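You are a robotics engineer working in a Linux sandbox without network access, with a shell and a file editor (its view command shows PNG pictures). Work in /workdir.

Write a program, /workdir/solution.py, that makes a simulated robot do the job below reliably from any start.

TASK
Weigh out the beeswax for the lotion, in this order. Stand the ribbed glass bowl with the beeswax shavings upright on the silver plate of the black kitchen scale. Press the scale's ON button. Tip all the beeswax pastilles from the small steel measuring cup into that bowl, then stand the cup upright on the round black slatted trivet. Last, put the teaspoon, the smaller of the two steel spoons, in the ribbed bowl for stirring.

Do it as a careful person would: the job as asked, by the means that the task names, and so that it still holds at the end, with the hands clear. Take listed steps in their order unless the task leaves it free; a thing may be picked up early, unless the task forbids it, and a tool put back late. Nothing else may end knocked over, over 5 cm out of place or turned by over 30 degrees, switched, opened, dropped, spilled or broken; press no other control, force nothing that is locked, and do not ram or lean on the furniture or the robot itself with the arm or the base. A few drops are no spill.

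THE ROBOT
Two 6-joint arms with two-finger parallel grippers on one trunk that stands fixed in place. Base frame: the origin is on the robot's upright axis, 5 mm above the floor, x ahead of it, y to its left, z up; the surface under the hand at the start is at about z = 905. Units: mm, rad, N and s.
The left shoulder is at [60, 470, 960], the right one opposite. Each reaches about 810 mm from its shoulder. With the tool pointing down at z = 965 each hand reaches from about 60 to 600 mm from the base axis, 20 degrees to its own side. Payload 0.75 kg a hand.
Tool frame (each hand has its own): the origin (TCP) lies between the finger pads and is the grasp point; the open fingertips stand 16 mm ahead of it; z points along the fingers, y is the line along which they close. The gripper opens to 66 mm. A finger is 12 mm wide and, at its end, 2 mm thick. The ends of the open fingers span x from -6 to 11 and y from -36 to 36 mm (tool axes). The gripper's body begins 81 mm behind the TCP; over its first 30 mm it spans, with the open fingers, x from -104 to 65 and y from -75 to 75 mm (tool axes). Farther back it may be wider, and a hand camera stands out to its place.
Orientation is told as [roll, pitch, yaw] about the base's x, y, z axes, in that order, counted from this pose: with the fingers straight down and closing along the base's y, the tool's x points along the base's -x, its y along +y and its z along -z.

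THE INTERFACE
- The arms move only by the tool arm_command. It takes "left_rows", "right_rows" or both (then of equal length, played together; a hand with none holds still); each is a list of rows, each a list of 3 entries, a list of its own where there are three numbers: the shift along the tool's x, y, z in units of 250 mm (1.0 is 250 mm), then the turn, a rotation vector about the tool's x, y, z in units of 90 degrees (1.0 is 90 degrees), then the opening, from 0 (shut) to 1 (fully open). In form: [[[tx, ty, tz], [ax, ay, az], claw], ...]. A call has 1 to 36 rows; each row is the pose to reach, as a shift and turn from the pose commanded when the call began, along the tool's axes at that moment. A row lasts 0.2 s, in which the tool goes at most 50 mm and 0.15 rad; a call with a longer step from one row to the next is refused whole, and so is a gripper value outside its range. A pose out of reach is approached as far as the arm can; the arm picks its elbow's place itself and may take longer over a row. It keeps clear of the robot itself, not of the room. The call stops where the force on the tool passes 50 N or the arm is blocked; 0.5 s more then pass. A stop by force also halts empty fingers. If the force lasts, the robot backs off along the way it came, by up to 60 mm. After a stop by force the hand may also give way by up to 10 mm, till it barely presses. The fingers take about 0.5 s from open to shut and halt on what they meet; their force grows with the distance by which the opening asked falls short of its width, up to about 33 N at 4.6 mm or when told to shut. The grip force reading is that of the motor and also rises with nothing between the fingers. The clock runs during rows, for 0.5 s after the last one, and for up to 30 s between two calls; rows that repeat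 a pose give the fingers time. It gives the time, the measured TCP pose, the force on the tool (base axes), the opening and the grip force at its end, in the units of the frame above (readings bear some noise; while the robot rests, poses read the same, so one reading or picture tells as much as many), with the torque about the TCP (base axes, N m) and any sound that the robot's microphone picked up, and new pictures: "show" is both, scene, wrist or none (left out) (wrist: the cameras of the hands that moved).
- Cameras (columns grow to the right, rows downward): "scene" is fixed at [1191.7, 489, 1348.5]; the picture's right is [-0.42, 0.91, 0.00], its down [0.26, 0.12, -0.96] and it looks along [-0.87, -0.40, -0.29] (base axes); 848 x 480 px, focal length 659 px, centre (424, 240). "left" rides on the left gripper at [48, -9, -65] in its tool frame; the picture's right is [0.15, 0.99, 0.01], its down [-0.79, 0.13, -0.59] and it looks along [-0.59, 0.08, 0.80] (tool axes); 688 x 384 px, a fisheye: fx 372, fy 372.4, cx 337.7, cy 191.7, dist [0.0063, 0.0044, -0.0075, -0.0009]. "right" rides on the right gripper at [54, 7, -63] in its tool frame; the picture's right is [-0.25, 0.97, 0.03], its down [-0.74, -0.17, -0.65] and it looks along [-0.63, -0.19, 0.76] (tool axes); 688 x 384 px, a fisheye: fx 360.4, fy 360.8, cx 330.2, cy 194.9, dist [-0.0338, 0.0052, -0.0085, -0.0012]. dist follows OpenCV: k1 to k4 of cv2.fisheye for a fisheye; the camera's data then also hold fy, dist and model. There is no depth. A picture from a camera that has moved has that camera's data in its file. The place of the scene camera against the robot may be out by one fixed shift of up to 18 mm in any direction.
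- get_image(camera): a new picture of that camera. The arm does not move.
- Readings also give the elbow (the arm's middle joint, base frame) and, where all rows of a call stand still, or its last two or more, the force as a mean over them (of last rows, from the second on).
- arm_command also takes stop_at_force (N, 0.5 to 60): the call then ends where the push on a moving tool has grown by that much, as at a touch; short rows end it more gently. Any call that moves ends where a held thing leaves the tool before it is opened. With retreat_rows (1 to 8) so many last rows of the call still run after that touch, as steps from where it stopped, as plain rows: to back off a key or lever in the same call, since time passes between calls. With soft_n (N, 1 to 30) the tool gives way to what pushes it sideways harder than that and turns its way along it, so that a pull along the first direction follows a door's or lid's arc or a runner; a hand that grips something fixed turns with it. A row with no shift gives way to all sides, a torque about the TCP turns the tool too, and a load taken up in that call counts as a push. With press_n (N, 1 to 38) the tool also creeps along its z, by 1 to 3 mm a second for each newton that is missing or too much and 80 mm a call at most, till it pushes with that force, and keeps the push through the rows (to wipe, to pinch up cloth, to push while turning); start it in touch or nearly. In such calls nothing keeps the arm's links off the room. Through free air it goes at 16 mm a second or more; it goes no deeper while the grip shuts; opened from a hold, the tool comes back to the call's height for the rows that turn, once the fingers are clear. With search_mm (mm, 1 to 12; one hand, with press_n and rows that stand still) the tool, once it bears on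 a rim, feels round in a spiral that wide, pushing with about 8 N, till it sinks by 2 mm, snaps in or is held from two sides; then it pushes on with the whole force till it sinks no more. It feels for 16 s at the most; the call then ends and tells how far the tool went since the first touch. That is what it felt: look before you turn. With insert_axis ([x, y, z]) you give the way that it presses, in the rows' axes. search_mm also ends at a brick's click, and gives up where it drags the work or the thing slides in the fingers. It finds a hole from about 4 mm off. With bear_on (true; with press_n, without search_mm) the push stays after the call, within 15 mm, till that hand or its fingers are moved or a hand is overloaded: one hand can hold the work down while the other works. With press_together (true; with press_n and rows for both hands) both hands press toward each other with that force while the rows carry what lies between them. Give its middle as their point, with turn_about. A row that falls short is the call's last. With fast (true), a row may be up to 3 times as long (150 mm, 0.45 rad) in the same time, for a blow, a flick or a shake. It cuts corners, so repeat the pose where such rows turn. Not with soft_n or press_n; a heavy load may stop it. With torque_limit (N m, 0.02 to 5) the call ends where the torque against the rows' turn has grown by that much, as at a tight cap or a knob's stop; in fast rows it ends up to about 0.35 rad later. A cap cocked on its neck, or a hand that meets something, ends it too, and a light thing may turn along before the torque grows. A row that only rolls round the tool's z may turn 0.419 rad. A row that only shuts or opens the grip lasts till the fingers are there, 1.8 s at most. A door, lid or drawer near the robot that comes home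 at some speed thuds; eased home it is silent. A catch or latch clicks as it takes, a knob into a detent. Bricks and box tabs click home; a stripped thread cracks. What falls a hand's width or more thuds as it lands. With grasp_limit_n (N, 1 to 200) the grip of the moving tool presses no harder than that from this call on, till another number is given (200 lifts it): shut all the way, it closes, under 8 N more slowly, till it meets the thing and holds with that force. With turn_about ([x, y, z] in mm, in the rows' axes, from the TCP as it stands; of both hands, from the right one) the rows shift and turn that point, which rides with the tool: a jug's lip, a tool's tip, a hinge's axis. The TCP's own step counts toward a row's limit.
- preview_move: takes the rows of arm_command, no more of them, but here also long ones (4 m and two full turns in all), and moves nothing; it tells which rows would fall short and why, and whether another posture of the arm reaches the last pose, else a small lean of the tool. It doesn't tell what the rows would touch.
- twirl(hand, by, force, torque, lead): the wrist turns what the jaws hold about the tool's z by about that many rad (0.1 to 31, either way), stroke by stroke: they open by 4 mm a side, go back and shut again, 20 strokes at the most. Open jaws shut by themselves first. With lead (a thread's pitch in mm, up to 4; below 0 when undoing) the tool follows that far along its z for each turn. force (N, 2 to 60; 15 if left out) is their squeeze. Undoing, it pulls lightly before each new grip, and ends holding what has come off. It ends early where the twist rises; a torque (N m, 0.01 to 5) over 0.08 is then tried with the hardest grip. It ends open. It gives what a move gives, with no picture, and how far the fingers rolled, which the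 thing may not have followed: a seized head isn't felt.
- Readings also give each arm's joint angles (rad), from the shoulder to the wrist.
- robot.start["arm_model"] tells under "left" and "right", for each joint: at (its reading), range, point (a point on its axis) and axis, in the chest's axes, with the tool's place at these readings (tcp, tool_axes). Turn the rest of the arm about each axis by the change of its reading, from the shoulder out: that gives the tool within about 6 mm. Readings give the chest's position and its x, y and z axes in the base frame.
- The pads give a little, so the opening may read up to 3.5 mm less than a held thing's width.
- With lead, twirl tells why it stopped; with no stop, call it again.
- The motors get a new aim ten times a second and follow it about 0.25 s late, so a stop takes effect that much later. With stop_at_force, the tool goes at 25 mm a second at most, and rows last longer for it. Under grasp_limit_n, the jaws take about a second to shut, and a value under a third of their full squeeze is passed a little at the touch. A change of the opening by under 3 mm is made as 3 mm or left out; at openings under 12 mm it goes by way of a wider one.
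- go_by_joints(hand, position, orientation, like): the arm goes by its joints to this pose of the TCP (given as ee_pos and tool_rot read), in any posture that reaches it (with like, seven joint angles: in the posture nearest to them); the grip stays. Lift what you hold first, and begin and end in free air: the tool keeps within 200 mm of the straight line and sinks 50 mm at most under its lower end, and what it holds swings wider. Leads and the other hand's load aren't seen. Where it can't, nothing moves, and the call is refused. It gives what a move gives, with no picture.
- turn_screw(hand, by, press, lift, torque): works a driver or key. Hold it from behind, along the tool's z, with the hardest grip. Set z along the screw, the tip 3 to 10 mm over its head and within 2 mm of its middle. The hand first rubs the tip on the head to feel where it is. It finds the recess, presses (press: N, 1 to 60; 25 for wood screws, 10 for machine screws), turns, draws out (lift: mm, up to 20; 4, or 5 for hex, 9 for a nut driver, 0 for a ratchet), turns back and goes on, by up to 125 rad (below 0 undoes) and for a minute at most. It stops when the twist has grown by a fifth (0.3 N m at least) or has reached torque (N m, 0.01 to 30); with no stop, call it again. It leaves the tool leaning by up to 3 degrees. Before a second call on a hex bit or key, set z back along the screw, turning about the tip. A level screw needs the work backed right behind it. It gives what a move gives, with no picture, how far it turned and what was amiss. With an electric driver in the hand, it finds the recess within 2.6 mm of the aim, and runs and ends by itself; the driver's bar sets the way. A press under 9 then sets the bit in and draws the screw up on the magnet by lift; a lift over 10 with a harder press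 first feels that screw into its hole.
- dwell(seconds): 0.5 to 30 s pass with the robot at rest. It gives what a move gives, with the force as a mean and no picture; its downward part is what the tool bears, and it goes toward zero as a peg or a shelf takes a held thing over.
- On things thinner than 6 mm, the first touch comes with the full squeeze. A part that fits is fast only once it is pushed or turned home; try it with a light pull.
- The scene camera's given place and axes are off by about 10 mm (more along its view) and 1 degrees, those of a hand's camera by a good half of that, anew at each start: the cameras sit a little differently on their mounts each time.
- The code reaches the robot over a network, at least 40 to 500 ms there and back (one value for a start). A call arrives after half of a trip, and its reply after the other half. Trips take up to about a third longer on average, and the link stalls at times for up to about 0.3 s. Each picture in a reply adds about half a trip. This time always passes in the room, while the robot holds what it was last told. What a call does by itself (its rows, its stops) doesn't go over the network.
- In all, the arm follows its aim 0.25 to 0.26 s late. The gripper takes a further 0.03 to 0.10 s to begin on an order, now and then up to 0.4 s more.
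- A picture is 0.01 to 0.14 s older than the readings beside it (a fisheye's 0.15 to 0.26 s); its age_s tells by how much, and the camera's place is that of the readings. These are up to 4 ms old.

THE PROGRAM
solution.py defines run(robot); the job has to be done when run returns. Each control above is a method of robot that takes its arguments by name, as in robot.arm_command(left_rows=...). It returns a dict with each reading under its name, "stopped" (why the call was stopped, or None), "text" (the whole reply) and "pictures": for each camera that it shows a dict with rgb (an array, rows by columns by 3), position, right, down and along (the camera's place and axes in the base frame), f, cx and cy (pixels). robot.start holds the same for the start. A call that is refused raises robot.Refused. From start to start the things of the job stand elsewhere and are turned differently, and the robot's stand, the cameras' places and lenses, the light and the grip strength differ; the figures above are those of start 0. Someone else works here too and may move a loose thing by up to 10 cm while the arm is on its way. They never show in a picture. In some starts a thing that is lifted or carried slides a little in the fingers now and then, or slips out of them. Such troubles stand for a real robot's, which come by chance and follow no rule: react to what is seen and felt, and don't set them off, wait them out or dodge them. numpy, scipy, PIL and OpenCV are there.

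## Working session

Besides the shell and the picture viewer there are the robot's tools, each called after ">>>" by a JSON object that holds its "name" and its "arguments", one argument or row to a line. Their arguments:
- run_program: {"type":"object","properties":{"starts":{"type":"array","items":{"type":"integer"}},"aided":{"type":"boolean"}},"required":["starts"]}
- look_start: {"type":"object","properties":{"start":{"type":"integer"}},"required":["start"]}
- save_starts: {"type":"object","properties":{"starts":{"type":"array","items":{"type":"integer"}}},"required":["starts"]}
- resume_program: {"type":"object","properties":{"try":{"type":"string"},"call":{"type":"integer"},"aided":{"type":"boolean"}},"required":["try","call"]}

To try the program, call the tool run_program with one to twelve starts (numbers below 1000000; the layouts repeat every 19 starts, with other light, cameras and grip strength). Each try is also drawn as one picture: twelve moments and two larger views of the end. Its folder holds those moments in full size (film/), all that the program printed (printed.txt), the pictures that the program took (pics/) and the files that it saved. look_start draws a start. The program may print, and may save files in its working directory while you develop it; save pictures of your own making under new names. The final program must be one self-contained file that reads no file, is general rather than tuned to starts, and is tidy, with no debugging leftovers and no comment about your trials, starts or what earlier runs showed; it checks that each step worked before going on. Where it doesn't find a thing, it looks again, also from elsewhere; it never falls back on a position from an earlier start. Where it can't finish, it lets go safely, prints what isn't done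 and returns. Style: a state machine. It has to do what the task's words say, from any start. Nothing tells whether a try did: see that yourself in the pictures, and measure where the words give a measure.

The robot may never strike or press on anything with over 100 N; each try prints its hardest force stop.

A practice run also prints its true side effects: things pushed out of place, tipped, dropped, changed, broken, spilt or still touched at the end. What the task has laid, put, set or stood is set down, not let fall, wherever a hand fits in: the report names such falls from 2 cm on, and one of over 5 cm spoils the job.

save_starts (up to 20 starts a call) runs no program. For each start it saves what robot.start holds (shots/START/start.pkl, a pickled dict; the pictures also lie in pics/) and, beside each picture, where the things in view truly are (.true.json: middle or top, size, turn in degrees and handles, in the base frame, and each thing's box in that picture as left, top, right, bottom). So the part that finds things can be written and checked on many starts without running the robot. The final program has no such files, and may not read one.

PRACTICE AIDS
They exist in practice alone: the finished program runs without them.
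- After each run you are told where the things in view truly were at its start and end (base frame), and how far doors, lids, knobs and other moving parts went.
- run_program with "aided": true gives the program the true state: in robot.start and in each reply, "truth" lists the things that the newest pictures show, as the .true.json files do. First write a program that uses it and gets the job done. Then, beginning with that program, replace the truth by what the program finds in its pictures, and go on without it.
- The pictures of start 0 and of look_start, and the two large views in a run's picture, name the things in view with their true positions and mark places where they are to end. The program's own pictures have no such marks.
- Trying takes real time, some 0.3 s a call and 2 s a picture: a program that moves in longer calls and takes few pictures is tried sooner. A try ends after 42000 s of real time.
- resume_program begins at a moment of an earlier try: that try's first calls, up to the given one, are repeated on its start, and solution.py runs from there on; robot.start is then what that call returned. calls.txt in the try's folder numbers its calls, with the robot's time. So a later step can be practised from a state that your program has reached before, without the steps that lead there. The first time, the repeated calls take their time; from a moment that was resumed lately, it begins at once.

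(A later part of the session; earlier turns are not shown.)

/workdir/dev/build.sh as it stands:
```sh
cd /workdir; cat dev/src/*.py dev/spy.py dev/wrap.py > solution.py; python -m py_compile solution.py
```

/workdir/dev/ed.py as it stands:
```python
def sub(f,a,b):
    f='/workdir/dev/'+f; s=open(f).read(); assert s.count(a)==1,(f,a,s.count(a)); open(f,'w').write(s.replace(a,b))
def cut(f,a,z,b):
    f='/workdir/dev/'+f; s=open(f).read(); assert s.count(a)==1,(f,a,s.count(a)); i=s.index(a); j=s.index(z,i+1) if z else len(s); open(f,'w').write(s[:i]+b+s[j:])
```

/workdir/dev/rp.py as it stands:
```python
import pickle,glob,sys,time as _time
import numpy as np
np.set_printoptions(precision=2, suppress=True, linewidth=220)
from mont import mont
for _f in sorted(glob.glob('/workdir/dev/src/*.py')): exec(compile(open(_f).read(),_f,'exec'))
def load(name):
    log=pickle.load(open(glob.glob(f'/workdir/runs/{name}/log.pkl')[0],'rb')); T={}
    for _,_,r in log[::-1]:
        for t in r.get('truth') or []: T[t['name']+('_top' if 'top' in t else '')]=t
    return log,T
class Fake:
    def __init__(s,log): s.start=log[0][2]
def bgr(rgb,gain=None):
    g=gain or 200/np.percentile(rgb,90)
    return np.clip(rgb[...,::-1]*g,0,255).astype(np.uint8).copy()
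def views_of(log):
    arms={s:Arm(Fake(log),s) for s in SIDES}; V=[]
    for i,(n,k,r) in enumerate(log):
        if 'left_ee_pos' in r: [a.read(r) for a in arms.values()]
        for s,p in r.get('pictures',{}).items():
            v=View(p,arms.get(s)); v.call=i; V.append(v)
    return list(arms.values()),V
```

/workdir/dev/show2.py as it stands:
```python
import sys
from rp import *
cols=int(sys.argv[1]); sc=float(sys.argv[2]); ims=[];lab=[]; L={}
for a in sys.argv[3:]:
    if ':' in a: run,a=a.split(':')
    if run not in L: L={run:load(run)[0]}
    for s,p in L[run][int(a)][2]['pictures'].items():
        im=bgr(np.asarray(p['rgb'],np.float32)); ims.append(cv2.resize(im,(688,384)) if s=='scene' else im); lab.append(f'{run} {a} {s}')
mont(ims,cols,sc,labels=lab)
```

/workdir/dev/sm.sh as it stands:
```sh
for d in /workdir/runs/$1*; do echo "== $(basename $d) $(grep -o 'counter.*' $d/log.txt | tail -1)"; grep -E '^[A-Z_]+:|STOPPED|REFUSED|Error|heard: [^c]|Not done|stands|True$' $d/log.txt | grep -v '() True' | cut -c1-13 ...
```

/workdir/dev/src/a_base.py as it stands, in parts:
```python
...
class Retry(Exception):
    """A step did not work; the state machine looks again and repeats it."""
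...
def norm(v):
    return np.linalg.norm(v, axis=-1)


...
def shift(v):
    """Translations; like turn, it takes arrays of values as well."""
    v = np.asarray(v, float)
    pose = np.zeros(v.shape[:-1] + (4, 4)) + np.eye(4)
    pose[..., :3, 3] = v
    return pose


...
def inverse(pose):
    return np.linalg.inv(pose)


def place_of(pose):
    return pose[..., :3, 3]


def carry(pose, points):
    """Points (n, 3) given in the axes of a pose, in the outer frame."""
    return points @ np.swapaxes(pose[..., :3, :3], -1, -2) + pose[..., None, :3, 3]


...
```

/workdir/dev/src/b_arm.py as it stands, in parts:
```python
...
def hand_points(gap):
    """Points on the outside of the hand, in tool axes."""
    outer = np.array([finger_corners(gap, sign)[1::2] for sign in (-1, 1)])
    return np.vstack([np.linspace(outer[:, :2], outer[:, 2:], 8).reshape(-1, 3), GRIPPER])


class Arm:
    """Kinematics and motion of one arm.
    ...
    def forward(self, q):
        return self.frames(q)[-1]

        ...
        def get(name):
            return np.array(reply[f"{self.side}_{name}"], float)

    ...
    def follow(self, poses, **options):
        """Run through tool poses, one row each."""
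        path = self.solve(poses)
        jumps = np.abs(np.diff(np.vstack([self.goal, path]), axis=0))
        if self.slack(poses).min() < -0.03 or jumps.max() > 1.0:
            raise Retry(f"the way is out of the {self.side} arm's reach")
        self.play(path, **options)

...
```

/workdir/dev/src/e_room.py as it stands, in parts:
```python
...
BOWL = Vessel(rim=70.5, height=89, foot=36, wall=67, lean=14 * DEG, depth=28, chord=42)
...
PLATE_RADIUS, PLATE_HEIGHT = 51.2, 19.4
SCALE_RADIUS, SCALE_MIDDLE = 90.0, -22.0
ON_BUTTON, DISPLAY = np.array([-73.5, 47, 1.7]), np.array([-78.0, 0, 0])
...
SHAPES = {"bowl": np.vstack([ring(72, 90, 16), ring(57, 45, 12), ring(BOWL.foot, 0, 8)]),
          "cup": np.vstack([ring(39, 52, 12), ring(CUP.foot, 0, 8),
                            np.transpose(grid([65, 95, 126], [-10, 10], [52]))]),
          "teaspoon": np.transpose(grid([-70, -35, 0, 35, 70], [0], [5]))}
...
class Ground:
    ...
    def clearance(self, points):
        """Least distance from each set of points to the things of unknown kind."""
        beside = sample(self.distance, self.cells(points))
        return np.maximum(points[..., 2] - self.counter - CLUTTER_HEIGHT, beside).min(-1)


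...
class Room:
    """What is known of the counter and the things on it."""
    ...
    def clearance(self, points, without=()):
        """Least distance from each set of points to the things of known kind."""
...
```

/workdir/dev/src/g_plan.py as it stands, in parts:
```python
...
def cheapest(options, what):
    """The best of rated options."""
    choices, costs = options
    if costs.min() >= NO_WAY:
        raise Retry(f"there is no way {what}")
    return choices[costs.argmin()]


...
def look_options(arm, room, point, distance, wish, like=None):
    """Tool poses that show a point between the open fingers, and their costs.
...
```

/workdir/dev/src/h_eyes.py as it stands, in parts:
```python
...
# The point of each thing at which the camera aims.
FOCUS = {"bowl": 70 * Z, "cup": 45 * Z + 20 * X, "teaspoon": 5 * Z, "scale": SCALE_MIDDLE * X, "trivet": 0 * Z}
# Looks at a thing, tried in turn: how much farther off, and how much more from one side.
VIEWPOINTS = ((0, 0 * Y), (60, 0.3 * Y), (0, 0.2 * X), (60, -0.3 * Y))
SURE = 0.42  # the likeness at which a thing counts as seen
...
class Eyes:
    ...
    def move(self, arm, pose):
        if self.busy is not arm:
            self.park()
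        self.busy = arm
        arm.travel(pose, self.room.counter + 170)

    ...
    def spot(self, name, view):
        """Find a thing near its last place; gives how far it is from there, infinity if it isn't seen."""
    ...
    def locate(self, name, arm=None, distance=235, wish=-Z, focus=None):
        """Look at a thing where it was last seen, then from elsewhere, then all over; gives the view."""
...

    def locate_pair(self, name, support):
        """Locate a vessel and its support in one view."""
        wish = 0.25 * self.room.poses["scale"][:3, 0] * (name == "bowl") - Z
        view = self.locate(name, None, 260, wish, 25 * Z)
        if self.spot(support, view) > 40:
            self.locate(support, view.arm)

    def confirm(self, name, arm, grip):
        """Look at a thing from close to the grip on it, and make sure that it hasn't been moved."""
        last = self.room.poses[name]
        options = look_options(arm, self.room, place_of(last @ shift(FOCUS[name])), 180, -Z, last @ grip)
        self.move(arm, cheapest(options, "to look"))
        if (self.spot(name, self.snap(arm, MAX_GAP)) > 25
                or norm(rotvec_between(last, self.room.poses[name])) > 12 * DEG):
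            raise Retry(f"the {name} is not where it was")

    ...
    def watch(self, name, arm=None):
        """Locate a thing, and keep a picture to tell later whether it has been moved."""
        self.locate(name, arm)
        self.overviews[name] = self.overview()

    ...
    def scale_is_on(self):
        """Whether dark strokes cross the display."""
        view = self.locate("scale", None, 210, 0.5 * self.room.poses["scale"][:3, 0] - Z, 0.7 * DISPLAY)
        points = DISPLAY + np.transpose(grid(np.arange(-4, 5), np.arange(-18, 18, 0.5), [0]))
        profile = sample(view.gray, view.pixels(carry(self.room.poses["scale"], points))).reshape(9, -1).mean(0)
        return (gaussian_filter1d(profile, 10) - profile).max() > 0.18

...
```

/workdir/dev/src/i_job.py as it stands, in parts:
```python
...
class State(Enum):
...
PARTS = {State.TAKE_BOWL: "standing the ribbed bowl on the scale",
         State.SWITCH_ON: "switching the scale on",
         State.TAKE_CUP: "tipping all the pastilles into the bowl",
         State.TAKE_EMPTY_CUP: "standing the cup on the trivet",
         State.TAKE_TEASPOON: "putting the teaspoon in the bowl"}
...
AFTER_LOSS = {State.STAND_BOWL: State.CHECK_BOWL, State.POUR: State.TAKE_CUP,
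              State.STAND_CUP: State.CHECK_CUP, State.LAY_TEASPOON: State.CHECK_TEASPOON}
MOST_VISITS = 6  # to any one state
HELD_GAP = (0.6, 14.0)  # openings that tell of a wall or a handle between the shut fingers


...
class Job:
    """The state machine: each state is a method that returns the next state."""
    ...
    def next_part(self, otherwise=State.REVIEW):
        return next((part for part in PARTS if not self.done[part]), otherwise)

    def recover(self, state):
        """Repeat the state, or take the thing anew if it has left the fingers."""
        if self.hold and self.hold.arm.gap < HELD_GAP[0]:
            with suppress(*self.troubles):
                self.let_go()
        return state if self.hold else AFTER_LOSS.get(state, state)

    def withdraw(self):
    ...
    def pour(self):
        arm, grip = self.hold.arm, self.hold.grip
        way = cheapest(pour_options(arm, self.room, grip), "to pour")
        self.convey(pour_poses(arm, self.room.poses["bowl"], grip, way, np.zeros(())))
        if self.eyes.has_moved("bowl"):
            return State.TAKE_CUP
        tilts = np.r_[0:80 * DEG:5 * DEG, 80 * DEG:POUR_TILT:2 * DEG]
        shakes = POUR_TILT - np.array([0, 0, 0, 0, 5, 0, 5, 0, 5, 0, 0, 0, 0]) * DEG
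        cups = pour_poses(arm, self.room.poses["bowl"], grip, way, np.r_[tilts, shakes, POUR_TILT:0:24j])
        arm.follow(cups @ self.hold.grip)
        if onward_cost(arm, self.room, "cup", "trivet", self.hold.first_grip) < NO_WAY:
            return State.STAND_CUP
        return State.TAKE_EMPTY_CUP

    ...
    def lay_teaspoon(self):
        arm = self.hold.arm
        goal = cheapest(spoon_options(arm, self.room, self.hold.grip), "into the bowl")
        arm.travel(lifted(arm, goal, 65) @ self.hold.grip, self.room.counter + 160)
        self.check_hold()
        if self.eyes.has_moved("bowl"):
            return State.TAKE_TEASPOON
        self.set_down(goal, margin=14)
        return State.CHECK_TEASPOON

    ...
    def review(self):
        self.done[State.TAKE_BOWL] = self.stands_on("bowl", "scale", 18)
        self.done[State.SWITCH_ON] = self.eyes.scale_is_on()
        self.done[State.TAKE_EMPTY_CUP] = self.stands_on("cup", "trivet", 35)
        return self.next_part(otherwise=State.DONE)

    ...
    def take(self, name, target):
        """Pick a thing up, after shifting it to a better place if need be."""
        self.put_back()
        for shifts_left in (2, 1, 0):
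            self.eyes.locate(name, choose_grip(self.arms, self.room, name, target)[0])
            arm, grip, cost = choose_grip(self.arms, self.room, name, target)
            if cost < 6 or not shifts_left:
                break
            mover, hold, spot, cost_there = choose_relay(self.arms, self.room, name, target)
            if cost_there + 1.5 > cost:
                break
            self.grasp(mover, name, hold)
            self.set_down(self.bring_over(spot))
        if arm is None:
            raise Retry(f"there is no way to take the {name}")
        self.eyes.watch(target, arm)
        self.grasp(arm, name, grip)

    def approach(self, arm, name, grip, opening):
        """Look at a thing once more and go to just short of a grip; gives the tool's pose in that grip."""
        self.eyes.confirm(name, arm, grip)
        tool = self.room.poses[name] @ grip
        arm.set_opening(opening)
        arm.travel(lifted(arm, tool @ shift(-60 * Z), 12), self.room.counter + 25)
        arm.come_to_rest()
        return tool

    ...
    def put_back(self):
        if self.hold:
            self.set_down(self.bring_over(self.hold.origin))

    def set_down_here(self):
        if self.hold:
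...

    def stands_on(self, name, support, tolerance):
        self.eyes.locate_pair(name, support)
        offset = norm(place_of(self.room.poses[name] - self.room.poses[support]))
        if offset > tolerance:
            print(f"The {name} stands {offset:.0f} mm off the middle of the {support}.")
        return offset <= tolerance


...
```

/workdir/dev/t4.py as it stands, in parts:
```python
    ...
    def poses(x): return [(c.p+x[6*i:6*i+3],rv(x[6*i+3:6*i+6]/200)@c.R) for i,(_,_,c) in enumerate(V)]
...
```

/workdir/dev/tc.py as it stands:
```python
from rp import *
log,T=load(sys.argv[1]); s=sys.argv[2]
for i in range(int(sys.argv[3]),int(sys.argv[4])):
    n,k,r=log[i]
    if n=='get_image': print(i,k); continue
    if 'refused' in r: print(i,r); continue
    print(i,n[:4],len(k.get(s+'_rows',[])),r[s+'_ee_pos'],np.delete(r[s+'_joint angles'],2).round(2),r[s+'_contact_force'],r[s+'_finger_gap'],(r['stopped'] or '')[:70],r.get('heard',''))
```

```bash
cd /workdir/dev; python - <<'E'
from ed import *
f='src/h_eyes.py'
sub(f,'''FOCUS = {"bowl": 70 * Z, "cup": 45 * Z + 20 * X, "teaspoon": 5 * Z, "scale": SCALE_MIDDLE * X, "trivet": 0 * Z}''','''FOCUS = {"bowl": 70 * Z, "cup": 45 * Z + 20 * X, "teaspoon": 5 * Z, "scale": 0.6 * DISPLAY, "trivet": 0 * Z}''')
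sub(f,'(60, -0.3 * Y))','(60, -0.3 * Y), (0, 0 * Y))')
sub(f,'''    def locate_pair(self, name, support):
        """Locate a vessel and its support in one view."""
        wish = 0.25 * self.room.poses["scale"][:3, 0] * (name == "bowl") - Z
        view = self.locate(name, None, 260, wish, 25 * Z)
        if self.spot(support, view) > 40:
            self.locate(support, view.arm)
''','''    def sight(self, name, slant=0.5):
        """The direction in which to look at a thing: down, but at the scale from its display's side."""
        return (name == "scale") * slant * self.room.poses[name][:3, 0] - Z

    def locate_pair(self, name, support):
        """Locate a vessel and its support in one view."""
        view = self.locate(name, None, 260, self.sight(support, 0.25), 25 * Z)
        if self.spot(support, view) > 40:
            self.locate(support, view.arm, wish=self.sight(support))
''')
sub(f,'''        options = look_options(arm, self.room, place_of(last @ shift(FOCUS[name])), 180, -Z, last @ grip)
        self.move(arm, cheapest(options, "to look"))''','''        focus = place_of(last @ shift(FOCUS[name]))
        self.move(arm, cheapest(look_options(arm, self.room, focus, 180, self.sight(name), last @ grip), "to look"))''')
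sub(f,'''view = self.locate("scale", None, 210, 0.5 * self.room.poses["scale"][:3, 0] - Z, 0.7 * DISPLAY)''','''view = self.locate("scale", None, 210, self.sight("scale"))''')
f='src/i_job.py'
sub(f,'''        """Repeat the state, or take the thing anew if it has left the fingers."""''','''        """Repeat the state, unless a thing has left the fingers or an earlier part has come undone."""''')
sub(f,'''        return state if self.hold else AFTER_LOSS.get(state, state)
''','''        if self.hold:
            return state
        return self.next_part() if state in PARTS else AFTER_LOSS.get(state, state)
''')
sub(f,'''        arm.follow(cups @ self.hold.grip)
''','''        arm.follow(cups @ self.hold.grip)
        self.done[State.TAKE_CUP] = True
''')
sub(f,'''        self.eyes.watch(target, arm)
''','''        self.eyes.watch(target, arm)
        if target == "bowl" and self.offset("bowl", "scale") > ON_PLATE:
            self.done[State.TAKE_BOWL] = self.stands_on("bowl", "scale", ON_PLATE)
            raise Retry("the bowl has shifted")
''')
sub(f,'self.room.counter + 25)','self.room.counter + 140)')
sub(f,'self.room.counter + 160)','self.room.counter + 205)')
sub(f,'self.stands_on("bowl", "scale", 18)','self.stands_on("bowl", "scale", ON_PLATE)')
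sub(f,'''    def stands_on(self, name, support, tolerance):
        self.eyes.locate_pair(name, support)
        offset = norm(place_of(self.room.poses[name] - self.room.poses[support]))
''','''    def offset(self, name, support):
        return norm(place_of(self.room.poses[name] - self.room.poses[support]))

    def stands_on(self, name, support, tolerance):
        self.eyes.locate_pair(name, support)
        offset = self.offset(name, support)
''')
sub(f,'''MOST_VISITS = 6  # to any one state
''','''MOST_VISITS = 6  # to any one state
ON_PLATE = PLATE_RADIUS - BOWL.foot  # how far off the plate's middle the bowl still stands wholly on it
''')
open('spy.py','a').write('''_init = Job.__init__
def _i(s, robot):
    global JOB
    JOB = s; _init(s, robot)
Job.__init__ = _i
_play = Arm.play
def _pl(arm, path, *a, **k):
    if len(path) > 1 and JOB.room.ground:
        q = np.vstack([arm.joints, path]); q = np.linspace(q[:-1], q[1:], 3, axis=1).reshape(-1, 6); tools = arm.forward(q)
        stack = [f.name for f in _tb.extract_stack()]; h = JOB.hold; out = []
        if not {'set_down', 'let_go'} & set(stack) and not ('grasp' in stack and 'approach' not in stack):
            for what, pts in (('hand', hand_points(arm.gap)), *([('held', carry(inverse(h.grip), SHAPES[h.name]))] if h else [])):
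                w = carry(tools, pts)
                for n, p in [*JOB.room.poses.items(), *JOB.room.others]:
                    if h and n == h.name: continue
                    d = Room(0, {n: p}).clearance(w)
                    if d.min() < 14 and d.min() < min(d[0], d[-1]) - 3: out.append(f'{what}-{n} {d.min():.0f} ({d[0]:.0f},{d[-1]:.0f})')
                d = JOB.room.ground.clearance(w)
                if d.min() < 0 and d.min() < min(d[0], d[-1]) - 5: out.append(f'{what}-clutter {d.min():.0f} ({d[0]:.0f},{d[-1]:.0f})')
            if out: print(len(REC.log), '  NEAR', '/'.join([n for n in stack if n not in ('g', '_g', '_pl')][-3:]), *out)
    _play(arm, path, *a, **k)
Arm.play = _pl
''')
sub('sm.sh','STOPPED|','NEAR|STOPPED|')
E
sh build.sh; du -sh ../runs; df -h /workdir | tail -1
(for i in $(seq 1 400); do echo $(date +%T) $(free -m | awk '/Mem/{print $3}') $(ps -eo rss,comm | awk '$2~/python/&&$1>60000{printf "%d ", $1/1024}'); sleep 10; done > /tmp/mem.log 2>&1 &) 
```

```text
2.2G	../runs
/dev/vda        252G  4.7G   77G   6% /
```

>>> {"name": "run_program", "arguments": {
  "starts": [35,34,26,20,21,22]
}}

```text
start 35: the program ran to its end; ended at 505 s after 259 calls; force stops 0; side effects: none; picture: runs/018_start35/film.png
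truly, at the start (base frame, mm): ribbed glass bowl middle [563.0, -411.0, 960.0], turned 1.0 degrees; scale plate top [420.0, -264.0, 935.0], turned -97.0 degrees; scale power button middle [352.0, -208.0, 934.0], slid to -0.0 (shut 0.0, open 2.0); measuring cup middle [748.0, -324.0, 941.0], turned -8.0 degrees; trivet top [381.0, -11.0, 933.0], turned -59.0 degrees; teaspoon middle [321.0, -407.0, 922.0], turned 4.0 degrees; coconut oil bowl middle [343.0, -522.0, 949.0], turned -95.0 degrees; coconut oil lump middle [333.0, -508.0, 928.0]; lavender bottle cap middle [380.0, -606.0, 976.0], turned -76.0 degrees; coconut oil lump middle [325.0, -540.0, 926.0]; coconut oil lump middle [364.0, -533.0, 928.0]; coconut oil lump middle [352.0, -548.0, 927.0]; tea tree bottle cap middle [320.0, -655.0, 976.0], turned -82.0 degrees; lavender oil bottle middle [380.0, -606.0, 947.0], turned -76.0 degrees; scale tare button middle [341.0, -302.0, 934.0], slid to -0.0 (shut 0.0, open 2.0); tea tree oil bottle middle [320.0, -655.0, 947.0], turned -82.0 degrees
truly, at the end (base frame, mm): ribbed glass bowl middle [419.0, -265.0, 979.0], turned 2.0 degrees; scale plate top [420.0, -264.0, 935.0], turned -97.0 degrees; scale power button middle [352.0, -208.0, 934.0], slid to -0.0 (shut 0.0, open 2.0); measuring cup middle [416.0, 9.0, 959.0], turned 33.0 degrees; trivet top [381.0, -11.0, 933.0], turned -59.0 degrees; teaspoon middle [404.0, -254.0, 987.0], turned -38.0 degrees; coconut oil bowl middle [343.0, -522.0, 949.0], turned -95.0 degrees; lavender bottle cap middle [380.0, -606.0, 976.0], turned -76.0 degrees; coconut oil lump middle [333.0, -508.0, 928.0]; coconut oil lump middle [325.0, -540.0, 926.0]; coconut oil lump middle [364.0, -533.0, 928.0]; coconut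 oil lump middle [352.0, -548.0, 927.0]; tea tree bottle cap middle [320.0, -655.0, 976.0], turned -82.0 degrees; lavender oil bottle middle [380.0, -606.0, 947.0], turned -76.0 degrees; scale tare button middle [341.0, -302.0, 934.0], slid to -0.0 (shut 0.0, open 2.0); tea tree oil bottle middle [320.0, -655.0, 947.0], turned -82.0 degrees
truly, parts that move: scale power button slides from 0 (shut) to 2 (open) mm: -0 at the start, -0 to 1.5 on the way, -0 at the end; scale tare button slides from 0 (shut) to 2 (open) mm: -0 at the start, -0 to -0 on the way, -0 at the end; hot plate dial turns from 0 (shut) to 165 (open) degrees: 0 at the start, 0 to 0 on the way, 0 at the end; top island chest drawer slides from 0 (shut) to 475 (open) mm: 0 at the start, 0 to 0 on the way, 0 at the end
The job is done.
cpu 96

start 34: the program ran to its end; ended at 637 s after 358 calls; force stops 0; side effects: teaspoon on the floor; picture: runs/018_start34/film.png
truly, at the start (base frame, mm): ribbed glass bowl middle [552.0, -376.0, 957.0], turned -84.0 degrees; scale plate top [411.0, 42.0, 931.0], turned -96.0 degrees; scale power button middle [342.0, 96.0, 931.0], slid to -0.0 (shut 0.0, open 2.0); measuring cup middle [666.0, -102.0, 938.0], turned 62.0 degrees; trivet top [442.0, -201.0, 930.0], turned 136.0 degrees; teaspoon middle [399.0, -356.0, 919.0], turned 6.0 degrees; coconut oil bowl middle [454.0, -469.0, 946.0], turned -84.0 degrees; coconut oil lump middle [443.0, -458.0, 925.0]; coconut oil lump middle [441.0, -490.0, 923.0]; coconut oil lump middle [469.0, -494.0, 923.0]; lavender bottle cap middle [507.0, -562.0, 972.0], turned -64.0 degrees; coconut oil lump middle [478.0, -477.0, 924.0]; tea tree bottle cap middle [495.0, -625.0, 972.0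], turned -71.0 degrees; pot holder middle [385.0, 291.0, 918.0], turned -75.0 degrees; lavender oil bottle middle [507.0, -562.0, 943.0], turned -64.0 degrees; tea tree oil bottle middle [495.0, -625.0, 943.0], turned -71.0 degrees
truly, at the end (base frame, mm): ribbed glass bowl middle [407.0, 45.0, 976.0], turned -38.0 degrees; scale plate top [411.0, 42.0, 931.0], turned -96.0 degrees; scale power button middle [342.0, 96.0, 931.0], slid to -0.0 (shut 0.0, open 2.0); measuring cup middle [448.0, -161.0, 956.0], turned 79.0 degrees; trivet top [442.0, -201.0, 930.0], turned 136.0 degrees; teaspoon middle [300.0, -350.0, 10.0], turned -13.0 degrees; coconut oil bowl middle [454.0, -469.0, 946.0], turned -84.0 degrees; coconut oil lump middle [443.0, -458.0, 925.0]; coconut oil lump middle [441.0, -490.0, 923.0]; lavender bottle cap middle [507.0, -562.0, 972.0], turned -64.0 degrees; coconut oil lump middle [469.0, -494.0, 923.0]; coconut oil lump middle [478.0, -477.0, 924.0]; tea tree bottle cap middle [495.0, -625.0, 972.0], turned -71.0 degrees; lavender oil bottle middle [507.0, -562.0, 943.0], turned -64.0 degrees; pot holder middle [385.0, 291.0, 918.0], turned -75.0 degrees; tea tree oil bottle middle [495.0, -625.0, 943.0], turned -71.0 degrees
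truly, parts that move: scale power button slides from 0 (shut) to 2 (open) mm: -0 at the start, -0 to 1.4 on the way, -0 at the end; hot plate dial turns from 0 (shut) to 165 (open) degrees: 0 at the start, 0 to 0 on the way, 0 at the end; scale tare button slides from 0 (shut) to 2 (open) mm: -0 at the start, -0 to -0 on the way, -0 at the end; top island chest drawer slides from 0 (shut) to 475 (open) mm: 0 at the start, 0 to 0 on the way, 0 at the end; second island chest drawer slides from 0 (shut) to 475 (open) mm: 0 at the start, 0 to 0 on the way, 0 at the end
Not done: putting the teaspoon in the bowl
cpu 125

start 26: the program ran to its end; ended at 665 s after 342 calls; force stops 0; side effects: none; picture: runs/018_start26/film.png
truly, at the start (base frame, mm): ribbed glass bowl middle [484.0, -104.0, 958.0], turned -88.0 degrees; scale plate top [418.0, 79.0, 933.0], turned -102.0 degrees; scale power button middle [356.0, 140.0, 933.0], slid to -0.0 (shut 0.0, open 2.0); measuring cup middle [661.0, 98.0, 939.0], turned -56.0 degrees; trivet top [391.0, 320.0, 931.0], turned -9.0 degrees; teaspoon middle [343.0, -65.0, 921.0], turned 12.0 degrees; tea tree bottle cap middle [398.0, -337.0, 974.0], turned -96.0 degrees; pot holder middle [378.0, 554.0, 919.0], turned -86.0 degrees; tea tree oil bottle middle [398.0, -337.0, 945.0], turned -96.0 degrees; spoon middle [384.0, -601.0, 922.0], turned 38.0 degrees; lavender bottle cap middle [423.0, -286.0, 974.0], turned -68.0 degrees; trivet middle [391.0, 320.0, 922.0], turned -9.0 degrees; lavender oil bottle middle [423.0, -286.0, 945.0], turned -68.0 degrees; timer dial middle [492.0, -627.0, 961.0], turned to 0.0 degrees (shut 0.0, open 355.0); hot plate dial middle [566.0, 387.0, 981.0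], turned to 0.0 degrees (shut 0.0, open 165.0); kitchen timer middle [492.0, -627.0, 931.0], turned -103.0 degrees
truly, at the end (base frame, mm): ribbed glass bowl middle [417.0, 93.0, 978.0], turned -28.0 degrees; scale plate top [418.0, 79.0, 933.0], turned -102.0 degrees; scale power button middle [356.0, 140.0, 933.0], slid to -0.0 (shut 0.0, open 2.0); measuring cup middle [435.0, 319.0, 957.0], turned -11.0 degrees; trivet top [391.0, 320.0, 931.0], turned -9.0 degrees; teaspoon middle [404.0, 105.0, 990.0], turned -45.0 degrees; tea tree bottle cap middle [398.0, -337.0, 974.0], turned -96.0 degrees; pot holder middle [378.0, 554.0, 919.0], turned -86.0 degrees; tea tree oil bottle middle [398.0, -337.0, 945.0], turned -96.0 degrees; lavender bottle cap middle [423.0, -286.0, 974.0], turned -68.0 degrees; spoon middle [384.0, -601.0, 922.0], turned 38.0 degrees; trivet middle [391.0, 320.0, 922.0], turned -9.0 degrees; lavender oil bottle middle [423.0, -286.0, 945.0], turned -68.0 degrees; timer dial middle [492.0, -627.0, 961.0], turned to 0.0 degrees (shut 0.0, open 355.0); hot plate dial middle [566.0, 387.0, 981.0], turned to 0.0 degrees (shut 0.0, open 165.0); kitchen timer middle [492.0, -627.0, 931.0], turned -103.0 degrees
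truly, parts that move: scale power button slides from 0 (shut) to 2 (open) mm: -0 at the start, -0 to 1.1 on the way, -0 at the end; timer dial turns from 0 (shut) to 355 (open) degrees: 0 at the start, 0 to 0 on the way, 0 at the end; hot plate dial turns from 0 (shut) to 165 (open) degrees: 0 at the start, 0 to 0 on the way, 0 at the end; scale tare button slides from 0 (shut) to 2 (open) mm: -0 at the start, -0 to -0 on the way, -0 at the end; top island chest drawer slides from 0 (shut) to 475 (open) mm: 0 at the start, 0 to 0 on the way, 0 at the end
The job is done.
cpu 105

start 20: the program ran to its end; ended at 677 s after 372 calls; force stops 0; side effects: none; picture: runs/018_start20/film.png
truly, at the start (base frame, mm): ribbed glass bowl middle [503.0, -168.0, 961.0], turned -87.0 degrees; scale plate top [449.0, 4.0, 936.0], turned -96.0 degrees; scale power button middle [381.0, 58.0, 935.0], slid to -0.0 (shut 0.0, open 2.0); measuring cup middle [615.0, 91.0, 942.0], turned -174.0 degrees; trivet top [359.0, 238.0, 934.0], turned 6.0 degrees; teaspoon middle [340.0, -131.0, 923.0], turned -168.0 degrees; tea tree bottle cap middle [432.0, -398.0, 977.0], turned -112.0 degrees; pot holder middle [378.0, 514.0, 922.0], turned -89.0 degrees; tea tree oil bottle middle [432.0, -398.0, 948.0], turned -112.0 degrees; lavender bottle cap middle [448.0, -334.0, 977.0], turned -68.0 degrees; lavender oil bottle middle [448.0, -334.0, 948.0], turned -68.0 degrees; spoon middle [406.0, -652.0, 925.0], turned 57.0 degrees; coconut oil bowl middle [400.0, -256.0, 950.0], turned -87.0 degrees; coconut oil lump middle [413.0, -281.0, 928.0]; trivet middle [359.0, 238.0, 925.0], turned 6.0 degrees; coconut oil lump middle [423.0, -265.0, 929.0]
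truly, at the end (base frame, mm): ribbed glass bowl middle [445.0, 9.0, 980.0], turned -54.0 degrees; scale plate top [449.0, 4.0, 936.0], turned -96.0 degrees; scale power button middle [381.0, 58.0, 935.0], slid to -0.0 (shut 0.0, open 2.0); measuring cup middle [340.0, 271.0, 960.0], turned 122.0 degrees; trivet top [361.0, 236.0, 934.0], turned 6.0 degrees; teaspoon middle [453.0, 33.0, 991.0], turned -108.0 degrees; tea tree bottle cap middle [432.0, -398.0, 977.0], turned -112.0 degrees; pot holder middle [378.0, 514.0, 922.0], turned -89.0 degrees; tea tree oil bottle middle [432.0, -398.0, 948.0], turned -112.0 degrees; lavender bottle cap middle [448.0, -334.0, 977.0], turned -68.0 degrees; lavender oil bottle middle [448.0, -334.0, 948.0], turned -68.0 degrees; spoon middle [406.0, -652.0, 925.0], turned 57.0 degrees; coconut oil bowl middle [400.0, -256.0, 950.0], turned -87.0 degrees; coconut oil lump middle [413.0, -281.0, 928.0]; coconut oil lump middle [423.0, -265.0, 929.0]; trivet middle [361.0, 236.0, 925.0], turned 6.0 degrees
truly, parts that move: scale power button slides from 0 (shut) to 2 (open) mm: -0 at the start, -0 to 0.8 on the way, -0 at the end; hot plate dial turns from 0 (shut) to 165 (open) degrees: 0 at the start, 0 to 0 on the way, 0 at the end; scale tare button slides from 0 (shut) to 2 (open) mm: -0 at the start, -0 to -0 on the way, -0 at the end; timer dial turns from 0 (shut) to 355 (open) degrees: 0 at the start, 0 to 0 on the way, 0 at the end; top island chest drawer slides from 0 (shut) to 475 (open) mm: 0 at the start, 0 to 0 on the way, 0 at the end
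The job is done.
cpu 111

start 21: the program ran to its end; ended at 353 s after 201 calls; force stops 0; side effects: none; picture: runs/018_start21/film.png
truly, at the start (base frame, mm): ribbed glass bowl middle [491.0, -103.0, 965.0], turned -92.0 degrees; scale plate top [432.0, 312.0, 940.0], turned -104.0 degrees; scale power button middle [372.0, 376.0, 939.0], slid to -0.0 (shut 0.0, open 2.0); measuring cup middle [687.0, 162.0, 946.0], turned 86.0 degrees; trivet top [422.0, 71.0, 938.0], turned -178.0 degrees; teaspoon middle [352.0, -67.0, 927.0], turned 10.0 degrees; spoon middle [353.0, -577.0, 929.0], turned 61.0 degrees; tea tree bottle cap middle [417.0, -321.0, 981.0], turned -104.0 degrees; pot holder middle [434.0, 552.0, 926.0], turned -97.0 degrees; tea tree oil bottle middle [417.0, -321.0, 952.0], turned -104.0 degrees; scale tare button middle [349.0, 285.0, 939.0], slid to -0.0 (shut 0.0, open 2.0); timer dial middle [463.0, -624.0, 968.0], turned to 0.0 degrees (shut 0.0, open 355.0); kitchen scale middle [411.0, 317.0, 930.0], turned -104.0 degrees; lavender bottle cap middle [423.0, -264.0, 981.0], turned -73.0 degrees; kitchen timer middle [463.0, -624.0, 937.0], turned -107.0 degrees; lavender oil bottle middle [423.0, -264.0, 952.0], turned -73.0 degrees
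truly, at the end (base frame, mm): ribbed glass bowl middle [417.0, 313.0, 984.0], turned -73.0 degrees; scale plate top [432.0, 312.0, 940.0], turned -104.0 degrees; scale power button middle [372.0, 376.0, 939.0], slid to -0.0 (shut 0.0, open 2.0); measuring cup middle [687.0, 162.0, 946.0], turned 86.0 degrees; trivet top [422.0, 71.0, 938.0], turned -178.0 degrees; teaspoon middle [352.0, -67.0, 927.0], turned 10.0 degrees; tea tree bottle cap middle [417.0, -321.0, 981.0], turned -104.0 degrees; spoon middle [353.0, -577.0, 929.0], turned 61.0 degrees; pot holder middle [434.0, 552.0, 926.0], turned -97.0 degrees; tea tree oil bottle middle [417.0, -321.0, 952.0], turned -104.0 degrees; lavender bottle cap middle [423.0, -264.0, 981.0], turned -73.0 degrees; timer dial middle [463.0, -624.0, 968.0], turned to 0.0 degrees (shut 0.0, open 355.0); kitchen scale middle [411.0, 317.0, 930.0], turned -104.0 degrees; lavender oil bottle middle [423.0, -264.0, 952.0], turned -73.0 degrees; kitchen timer middle [463.0, -624.0, 937.0], turned -107.0 degrees; lotion jar lid middle [569.0, -528.0, 967.0], turned -86.0 degrees
truly, parts that move: scale power button slides from 0 (shut) to 2 (open) mm: -0 at the start, -0 to -0 on the way, -0 at the end; scale tare button slides from 0 (shut) to 2 (open) mm: -0 at the start, -0 to -0 on the way, -0 at the end; timer dial turns from 0 (shut) to 355 (open) degrees: 0 at the start, 0 to 0 on the way, 0 at the end; hot plate dial turns from 0 (shut) to 165 (open) degrees: 0 at the start, 0 to 0 on the way, 0 at the end
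Not done: standing the ribbed bowl on the scale; switching the scale on; tipping all the pastilles into the bowl; standing the cup on the trivet; puttcpu 91

start 22: the program ran to its end; ended at 504 s after 255 calls; force stops 0; side effects: none; picture: runs/018_start22/film.png
truly, at the start (base frame, mm): ribbed glass bowl middle [456.0, -53.0, 947.0], turned -89.0 degrees; scale plate top [366.0, 319.0, 921.0], turned -103.0 degrees; scale power button middle [304.0, 381.0, 921.0], slid to -0.0 (shut 0.0, open 2.0); measuring cup middle [630.0, 30.0, 928.0], turned -103.0 degrees; trivet top [369.0, 106.0, 920.0], turned 8.0 degrees; teaspoon middle [308.0, -29.0, 909.0], turned 16.0 degrees; spoon middle [345.0, -544.0, 910.0], turned 38.0 degrees; tea tree bottle cap middle [353.0, -273.0, 962.0], turned -134.0 degrees; timer dial middle [457.0, -576.0, 949.0], turned to 0.0 degrees (shut 0.0, open 355.0); kitchen scale middle [344.0, 324.0, 911.0], turned -103.0 degrees; scale tare button middle [283.0, 290.0, 921.0], slid to -0.0 (shut 0.0, open 2.0); kitchen timer middle [457.0, -576.0, 919.0], turned -104.0 degrees; pot holder middle [347.0, 644.0, 908.0], turned -89.0 degrees; tea tree oil bottle middle [353.0, -273.0, 933.0], turned -134.0 degrees; hot plate dial middle [544.0, 437.0, 969.0], turned to 0.0 degrees (shut 0.0, open 165.0); lotion jar lid middle [551.0, -479.0, 949.0], turned -111.0 degrees
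truly, at the end (base frame, mm): ribbed glass bowl middle [363.0, 314.0, 966.0], turned -84.0 degrees; scale plate top [366.0, 319.0, 921.0], turned -103.0 degrees; scale power button middle [305.0, 381.0, 921.0], slid to -0.0 (shut 0.0, open 2.0); measuring cup middle [331.0, 128.0, 946.0], turned 148.0 degrees; trivet top [369.0, 105.0, 920.0], turned 7.0 degrees; teaspoon middle [346.0, 315.0, 974.0], turned -4.0 degrees; spoon middle [345.0, -544.0, 910.0], turned 38.0 degrees; tea tree bottle cap middle [353.0, -273.0, 962.0], turned -134.0 degrees; timer dial middle [457.0, -576.0, 949.0], turned to 0.0 degrees (shut 0.0, open 355.0); kitchen scale middle [344.0, 324.0, 911.0], turned -103.0 degrees; hot plate dial middle [544.0, 437.0, 969.0], turned to 0.0 degrees (shut 0.0, open 165.0); tea tree oil bottle middle [353.0, -273.0, 933.0], turned -134.0 degrees; kitchen timer middle [457.0, -576.0, 919.0], turned -104.0 degrees; pot holder middle [347.0, 644.0, 908.0], turned -89.0 degrees; lotion jar lid middle [551.0, -479.0, 949.0], turned -111.0 degrees; lavender bottle cap middle [397.0, -218.0, 962.0], turned -70.0 degrees
truly, parts that move: scale power button slides from 0 (shut) to 2 (open) mm: -0 at the start, -0 to 1.5 on the way, -0 at the end; timer dial turns from 0 (shut) to 355 (open) degrees: 0 at the start, 0 to 0 on the way, 0 at the end; scale tare button slides from 0 (shut) to 2 (open) mm: -0 at the start, -0 to -0 on the way, -0 at the end; hot plate dial turns from 0 (shut) to 165 (open) degrees: 0 at the start, 0 to 0 on the way, 0 at the end; left beater turns from 0 (shut) to 360 (open) degrees: 0 at the start, 0 to 0 on the way, 0 at the end
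The job is done.
cpu 97
```

```bash
cd /workdir/dev; sh sm.sh 018; sort -k2 -n /tmp/mem.log | tail -2
```

```text
== 018_start20 counter 915.1 misfit 0.30 cross 7/45
142   NEAR switch_on/line/follow hand-scale -7 (-1,13)
222   NEAR run/pour/follow hand-bowl 3 (45,47)
The bowl stands 16 mm off the middle of the scale.
TAKE_TEASPOON: the bowl has shifted
bowl right/24 c0.0 k89;u 0.63 [-0 -0 0];[-1 7 0];cup left/50 c1.0 k46;u 0.49 [-1 2 2];cup left/35 c0.2 k32;u 0.48 [-1 2 2];[0 1 -0];[15 4 0];bowl left/28 c0.0 k123;u 0.40 [1 -0 -0];[-2 3 1];teaspoon right/10 c0.2 k78;u 0.51 [-2 -0 -1];spoon score 0.70;[-2 7 0];[-0 0 -0];
== 018_start21 counter 920.2 misfit 0.35 cross 7/47
The bowl stands 14 mm off the middle of the scale.
TAKE_BOWL: the bowl is not where it was
TAKE_BOWL: the bowl is not where it was
TAKE_BOWL: the bowl is not where it was
TAKE_BOWL: the bowl is not where it was
TAKE_BOWL: the bowl is not where it was
Not done: standing the ribbed bowl on the scale; switching the scale on; tipping all the pastilles into the bowl; standing the cup
bowl right/28 c0.0 k91;u 0.55 [-0 -1 0];bowl left/42 c0.5 k204;u 0.38 [-1 -1 1];[-13 1 0];bowl left/14 c0.0 k70;bowl left/14 c0.0 k70;bowl left/14 c0.0 k70;bowl left/14 c0.0 k70;bowl left/14 c0.0 k70;
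== 018_start22 counter 900.9 misfit 0.28 cross 7/58
bowl left/33 c0.1 k143;u 0.39 [-0 -0 1];[9 -5 1];cup left/40 c2.3 k67;u 0.46 [-2 2 3];[-3 3 -0];teaspoon left/6 c0.3 k98;u 0.60 [5 2 1];spoon score 0.45;[2 -4 0];[-3 -0 -0];
== 018_start26 counter 912.1 misfit 0.32 cross 6/52
145   NEAR switch_on/line/follow hand-scale -7 (-1,13)
186   NEAR run/pour/follow held-bowl 12 (18,22)
TAKE_TEASPOON: the teaspoon is not where it was
bowl right/37 c0.0 k109;u 0.55 [1 1 -1];[-1 6 1];cup left/35 c1.0 k69;u 0.52 [-2 2 4];[3 7 -0];teaspoon left/16 c1.3 k115;u 0.01 [-2 -1 1];teaspoon right/12 c6.0 k46;u 0.57 [-1 -1 -1];teaspoon left/30 c0.4 k142;u 0.56 [-0 2 1];spoon score 0.60;[1 14 1];[2 6 -0];
== 018_start34 counter 911.5 misfit 0.31 cross 10/55
   STOPPED call 231 stopped in row 7 (right hand): the held thing left the tool; the commanded pose is now the measured one
   call 231 heard: thud, thud
LAY_TEASPOON: the right arm was stopped: stopped in row 7 (right hand): the held thing left the tool; the commanded pose is now th
327   NEAR look/move/travel hand-teaspoon 5 (63,57)
330   NEAR look/move/travel hand-teaspoon 6 (56,256)
TAKE_TEASPOON: the teaspoon has turned up elsewhere
TAKE_TEASPOON: the teaspoon is not where it was
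TAKE_TEASPOON: the teaspoon is not where it was
TAKE_TEASPOON: the teaspoon is not where it was
TAKE_TEASPOON: the teaspoon is not where it was
Not done: putting the teaspoon in the bowl
bowl right/24 c0.0 k101;u 0.61 [-0 2 0];[-2 3 1];cup right/35 c0.9 k57;u 0.56 [-2 1 1];[-1 -2 0];teaspoon right/10 c0.2 k100;u 0.60 [1 0 1];spoon score 0.15;teaspoon right/40 c9.8 k13;teaspoon right/40 c7.8 k13;teaspoon right/40 c16.3 k20;teaspoon right/40 c7.4 k13;
== 018_start35 counter 915.9 misfit 0.31 cross 9/56
169   NEAR run/pour/follow hand-bowl 8 (48,51)
bowl right/14 c0.0 k95;u 0.65 [0 -0 1];[0 1 0];cup right/35 c0.6 k37;u 0.51 [-0 -2 2];[0 -1 0];teaspoon right/0 c0.6 k103;u 0.65 [-2 -1 -1];spoon score 0.60;[3 -1 0];[-0 -1 -0];
16:25:37 2526 410 411 402 410 412 401
16:24:27 2531 410 410 402 410 412 401
```

```bash
cd /workdir/dev; awk '$1>100 || $1!~/^[0-9]/' ../runs/018_start21/log.txt | cut -c1-130 | head -28; echo; awk '$1>205 && $1<345' ../runs/018_start34/log.txt | cut -c1-130 | head -24; python tc.py 018_start34 right 228 238 | cut -c1-150
```

```text
106   see bowl l1 0.58(500 -48 920|-2 t0) 0.34(497 -49 939|-1 t0) 0.21(671 106 939|-3 t0)
109   see scale l1 0.74(439 310 939|-15 t0) 0.23(399 317 939|170 t0) 0.18(423 353 939|76 t0)
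110   grasp bowl left slant 42 cost 0.5 clutter 204
113   see bowl l1 0.57(504 -47 920|2 t0) 0.53(500 -51 920|0 t0) 0.40(481 -49 939|2 t0)
118   is_under bowl True 0.38 [-1. -1.  1.]
126   held bowl gap 5.8 (500 -40 928|-1 t1) turned [0. 0. 0.] KEPT
126 TAKE_BOWL -> STAND_BOWL t=None cpu=71
128   held bowl gap 5.8 (500 -40 928|-1 t1) turned [0. 0. 0.] KEPT
134   held bowl gap 5.8 (451 308 951|13 t1) turned [-2. -1.  9.] 
135   has_moved ('scale',) False
147 STAND_BOWL -> CHECK_BOWL t=267.5 cpu=73
150   see bowl l1 0.61(425 311 939|-1 t0) 0.36(401 319 919|-2 t0) 0.35(425 311 920|-1 t0)
150   see scale l1 0.40(438 310 939|-16 t0) 0.26(401 325 939|156 t0) 0.19(485 322 939|33 t0)
150   offset [-13.   1.   0.]
The bowl stands 14 mm off the middle of the scale.
150 CHECK_BOWL -> TAKE_BOWL t=None cpu=74
153   see bowl l1 0.63(425 311 939|0 t0) 0.51(414 315 920|0 t0)
156   see scale l1 0.35(438 308 939|-23 t0) 0.22(397 324 939|159 t0) 0.18(424 353 939|81 t0)
157   grasp bowl left slant 14 cost 0.0 clutter 70
160   see bowl l1 0.37(443 304 920|0 t0)
TAKE_BOWL: the bowl is not where it was
163   see bowl l1 0.63(425 311 939|-1 t0) 0.52(414 315 920|0 t0) 0.38(433 313 920|3 t0)
166   see scale l1 0.35(437 308 939|-25 t0) 0.19(448 357 939|58 t0) 0.18(401 336 939|123 t0)
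167   grasp bowl left slant 14 cost 0.0 clutter 70
170   see bowl l1 0.37(443 304 920|0 t0)
TAKE_BOWL: the bowl is not where it was
173   see bowl l1 0.62(424 311 939|0 t0) 0.51(414 315 920|0 t0)
176   see scale l1 0.34(438 308 939|-25 t0) 0.21(431 352 939|99 t0) 0.20(401 337 939|123 t0)

207   see teaspoon r1 0.54(394 -360 911|5 t0) 0.36(417 -314 911|-54 t0)
210   see bowl r1 0.59(412 40 930|-1 t0) 0.52(405 37 931|0 t0) 0.47(410 41 912|1 t0)
211   grasp teaspoon right slant 10 cost 0.2 clutter 100
214   see teaspoon r1 0.59(394 -360 911|4 t0) 0.36(414 -315 911|-53 t0)
222   is_under teaspoon True 0.60 [1. 0. 1.]
230   held teaspoon gap 4.8 (390 -361 932|5 t0) turned [0. 0. 0.] KEPT
230 TAKE_TEASPOON -> LAY_TEASPOON t=None cpu=89
239   see bowl l1 0.61(412 37 930|0 t0) 0.37(421 36 912|0 t0)
242   see bowl l1 0.64(409 36 931|-2 t0) 0.64(409 37 931|-1 t0) 0.42(405 35 911|0 t0)
245   see bowl l1 0.61(412 37 931|0 t0) 0.37(402 35 911|-1 t0) 0.35(423 36 911|3 t0)
248   see bowl l1 0.61(412 37 930|0 t0) 0.42(410 35 912|0 t0) 0.36(410 43 911|0 t0)
251   see bowl l1 0.62(412 37 930|0 t0) 0.42(410 36 911|0 t0) 0.37(402 42 911|-2 t0)
251   spoon_is_in_bowl () False
251   spoon score 0.15
251 CHECK_TEASPOON -> TAKE_TEASPOON t=None cpu=95
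255   see teaspoon r1 0.29(400 -285 911|121 t0) 0.27(449 -290 911|159 t0) 0.26(477 -523 911|98 t0)
258   see teaspoon r1 0.35(514 -507 911|-109 t0) 0.26(512 -445 911|114 t0)
261   see teaspoon r1 0.29(413 -288 911|10 t0) 0.27(457 -297 911|158 t0)
264   see teaspoon r1 0.28(452 -294 911|156 t0) 0.28(413 -288 911|8 t0) 0.26(473 -479 911|132 t0)
267   see teaspoon r1 0.27(403 -469 911|69 t0) 0.26(452 -291 911|160 t0)
317   see teaspoon l16 0.35(515 -514 911|-111 t0) 0.33(481 -569 911|-90 t0) 0.32(406 -487 911|63 t0)
320   see teaspoon r1 0.42(553 -589 911|165 t0) 0.39(504 -498 911|-96 t0)
323   see teaspoon r1 0.46(558 -578 911|169 t0) 0.42(491 -600 911|-84 t0) 0.41(468 -545 911|-29 t0)
326   see teaspoon r1 0.35(513 -553 911|-70 t0) 0.31(478 -523 911|101 t0)
228 arm_ 6 [400.1, -353.4, 951.0] [0.3  0.15 1.75 0.05 1.38 0.2 ] [-1.3, 0.2, -8.9] 4.8  
229 arm_ 1 [400.1, -353.4, 951.0] [0.3  0.15 1.75 0.05 1.38 0.2 ] [0.8, -0.3, -8.6] 4.8  
230 {'camera': 'right'}
231 arm_ 36 [385.4, -358.3, 1069.0] [ 0.3  -0.17  1.75  0.05  1.38  0.2 ] [-4.5, -0.5, -4.5] 0.0 stopped in row 7 (right hand): the held thing left th
232 arm_ 2 [385.0, -358.5, 1069.0] [ 0.3  -0.17  1.74  0.05  1.39  0.2 ] [1.0, 0.0, -2.7] 6.1  
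233 arm_ 3 [386.0, -358.4, 1069.4] [ 0.3  -0.17  1.74  0.05  1.38  0.2 ] [8.2, 2.6, 3.5] 22.1  
234 arm_ 8 [375.4, -361.8, 1116.5] [ 0.3  -0.2   1.62  0.05  1.53  0.2 ] [0.7, 0.1, -8.0] 22.1  
235 go_b 0 [375.4, -361.1, 1115.4] [ 0.3  -0.19  1.61  0.05  1.55  0.2 ] [-9.9, -2.1, -8.6] 22.1  
236 arm_ 7 [305.8, -464.0, 1189.1] [ 0.02 -0.3   1.44  0.01  1.98  0.  ] [1.1, 1.2, -8.9] 22.1  
237 arm_ 0 [305.4, -464.3, 1189.3] [ 0.01 -0.3   1.44  0.01  1.98  0.  ] [0.4, 0.7, -8.8] 22.1  
```

```bash
cd /workdir/dev; python show2.py 3 0.62 018_start34:214 222 230 255 018_start21:118 126 134 150 160; python tc.py 018_start34 right 222 229 | cut -c1-150
```

```text
222 {'camera': 'right'}
223 arm_ 8 [402.5, -352.9, 928.1] [0.3  0.19 1.78 0.05 1.32 0.2 ] [2.9, 0.4, 6.1] 27.9  
224 arm_ 1 [402.6, -352.9, 927.7] [0.3  0.19 1.78 0.05 1.32 0.2 ] [-8.8, -2.4, 0.9] 27.9  
225 arm_ 1 [404.1, -352.2, 930.2] [0.3  0.2  1.77 0.05 1.33 0.2 ] [-13.9, -4.7, -2.3] 27.9  
226 arm_ 3 [405.5, -351.7, 930.1] [0.3  0.2  1.77 0.05 1.32 0.2 ] [-8.6, -2.8, -0.5] 11.9  
227 arm_ 3 [405.4, -351.7, 930.1] [0.3  0.2  1.77 0.05 1.32 0.2 ] [-8.8, -2.8, 0.9] 4.8  
228 arm_ 6 [400.1, -353.4, 951.0] [0.3  0.15 1.75 0.05 1.38 0.2 ] [-1.3, 0.2, -8.9] 4.8  
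```

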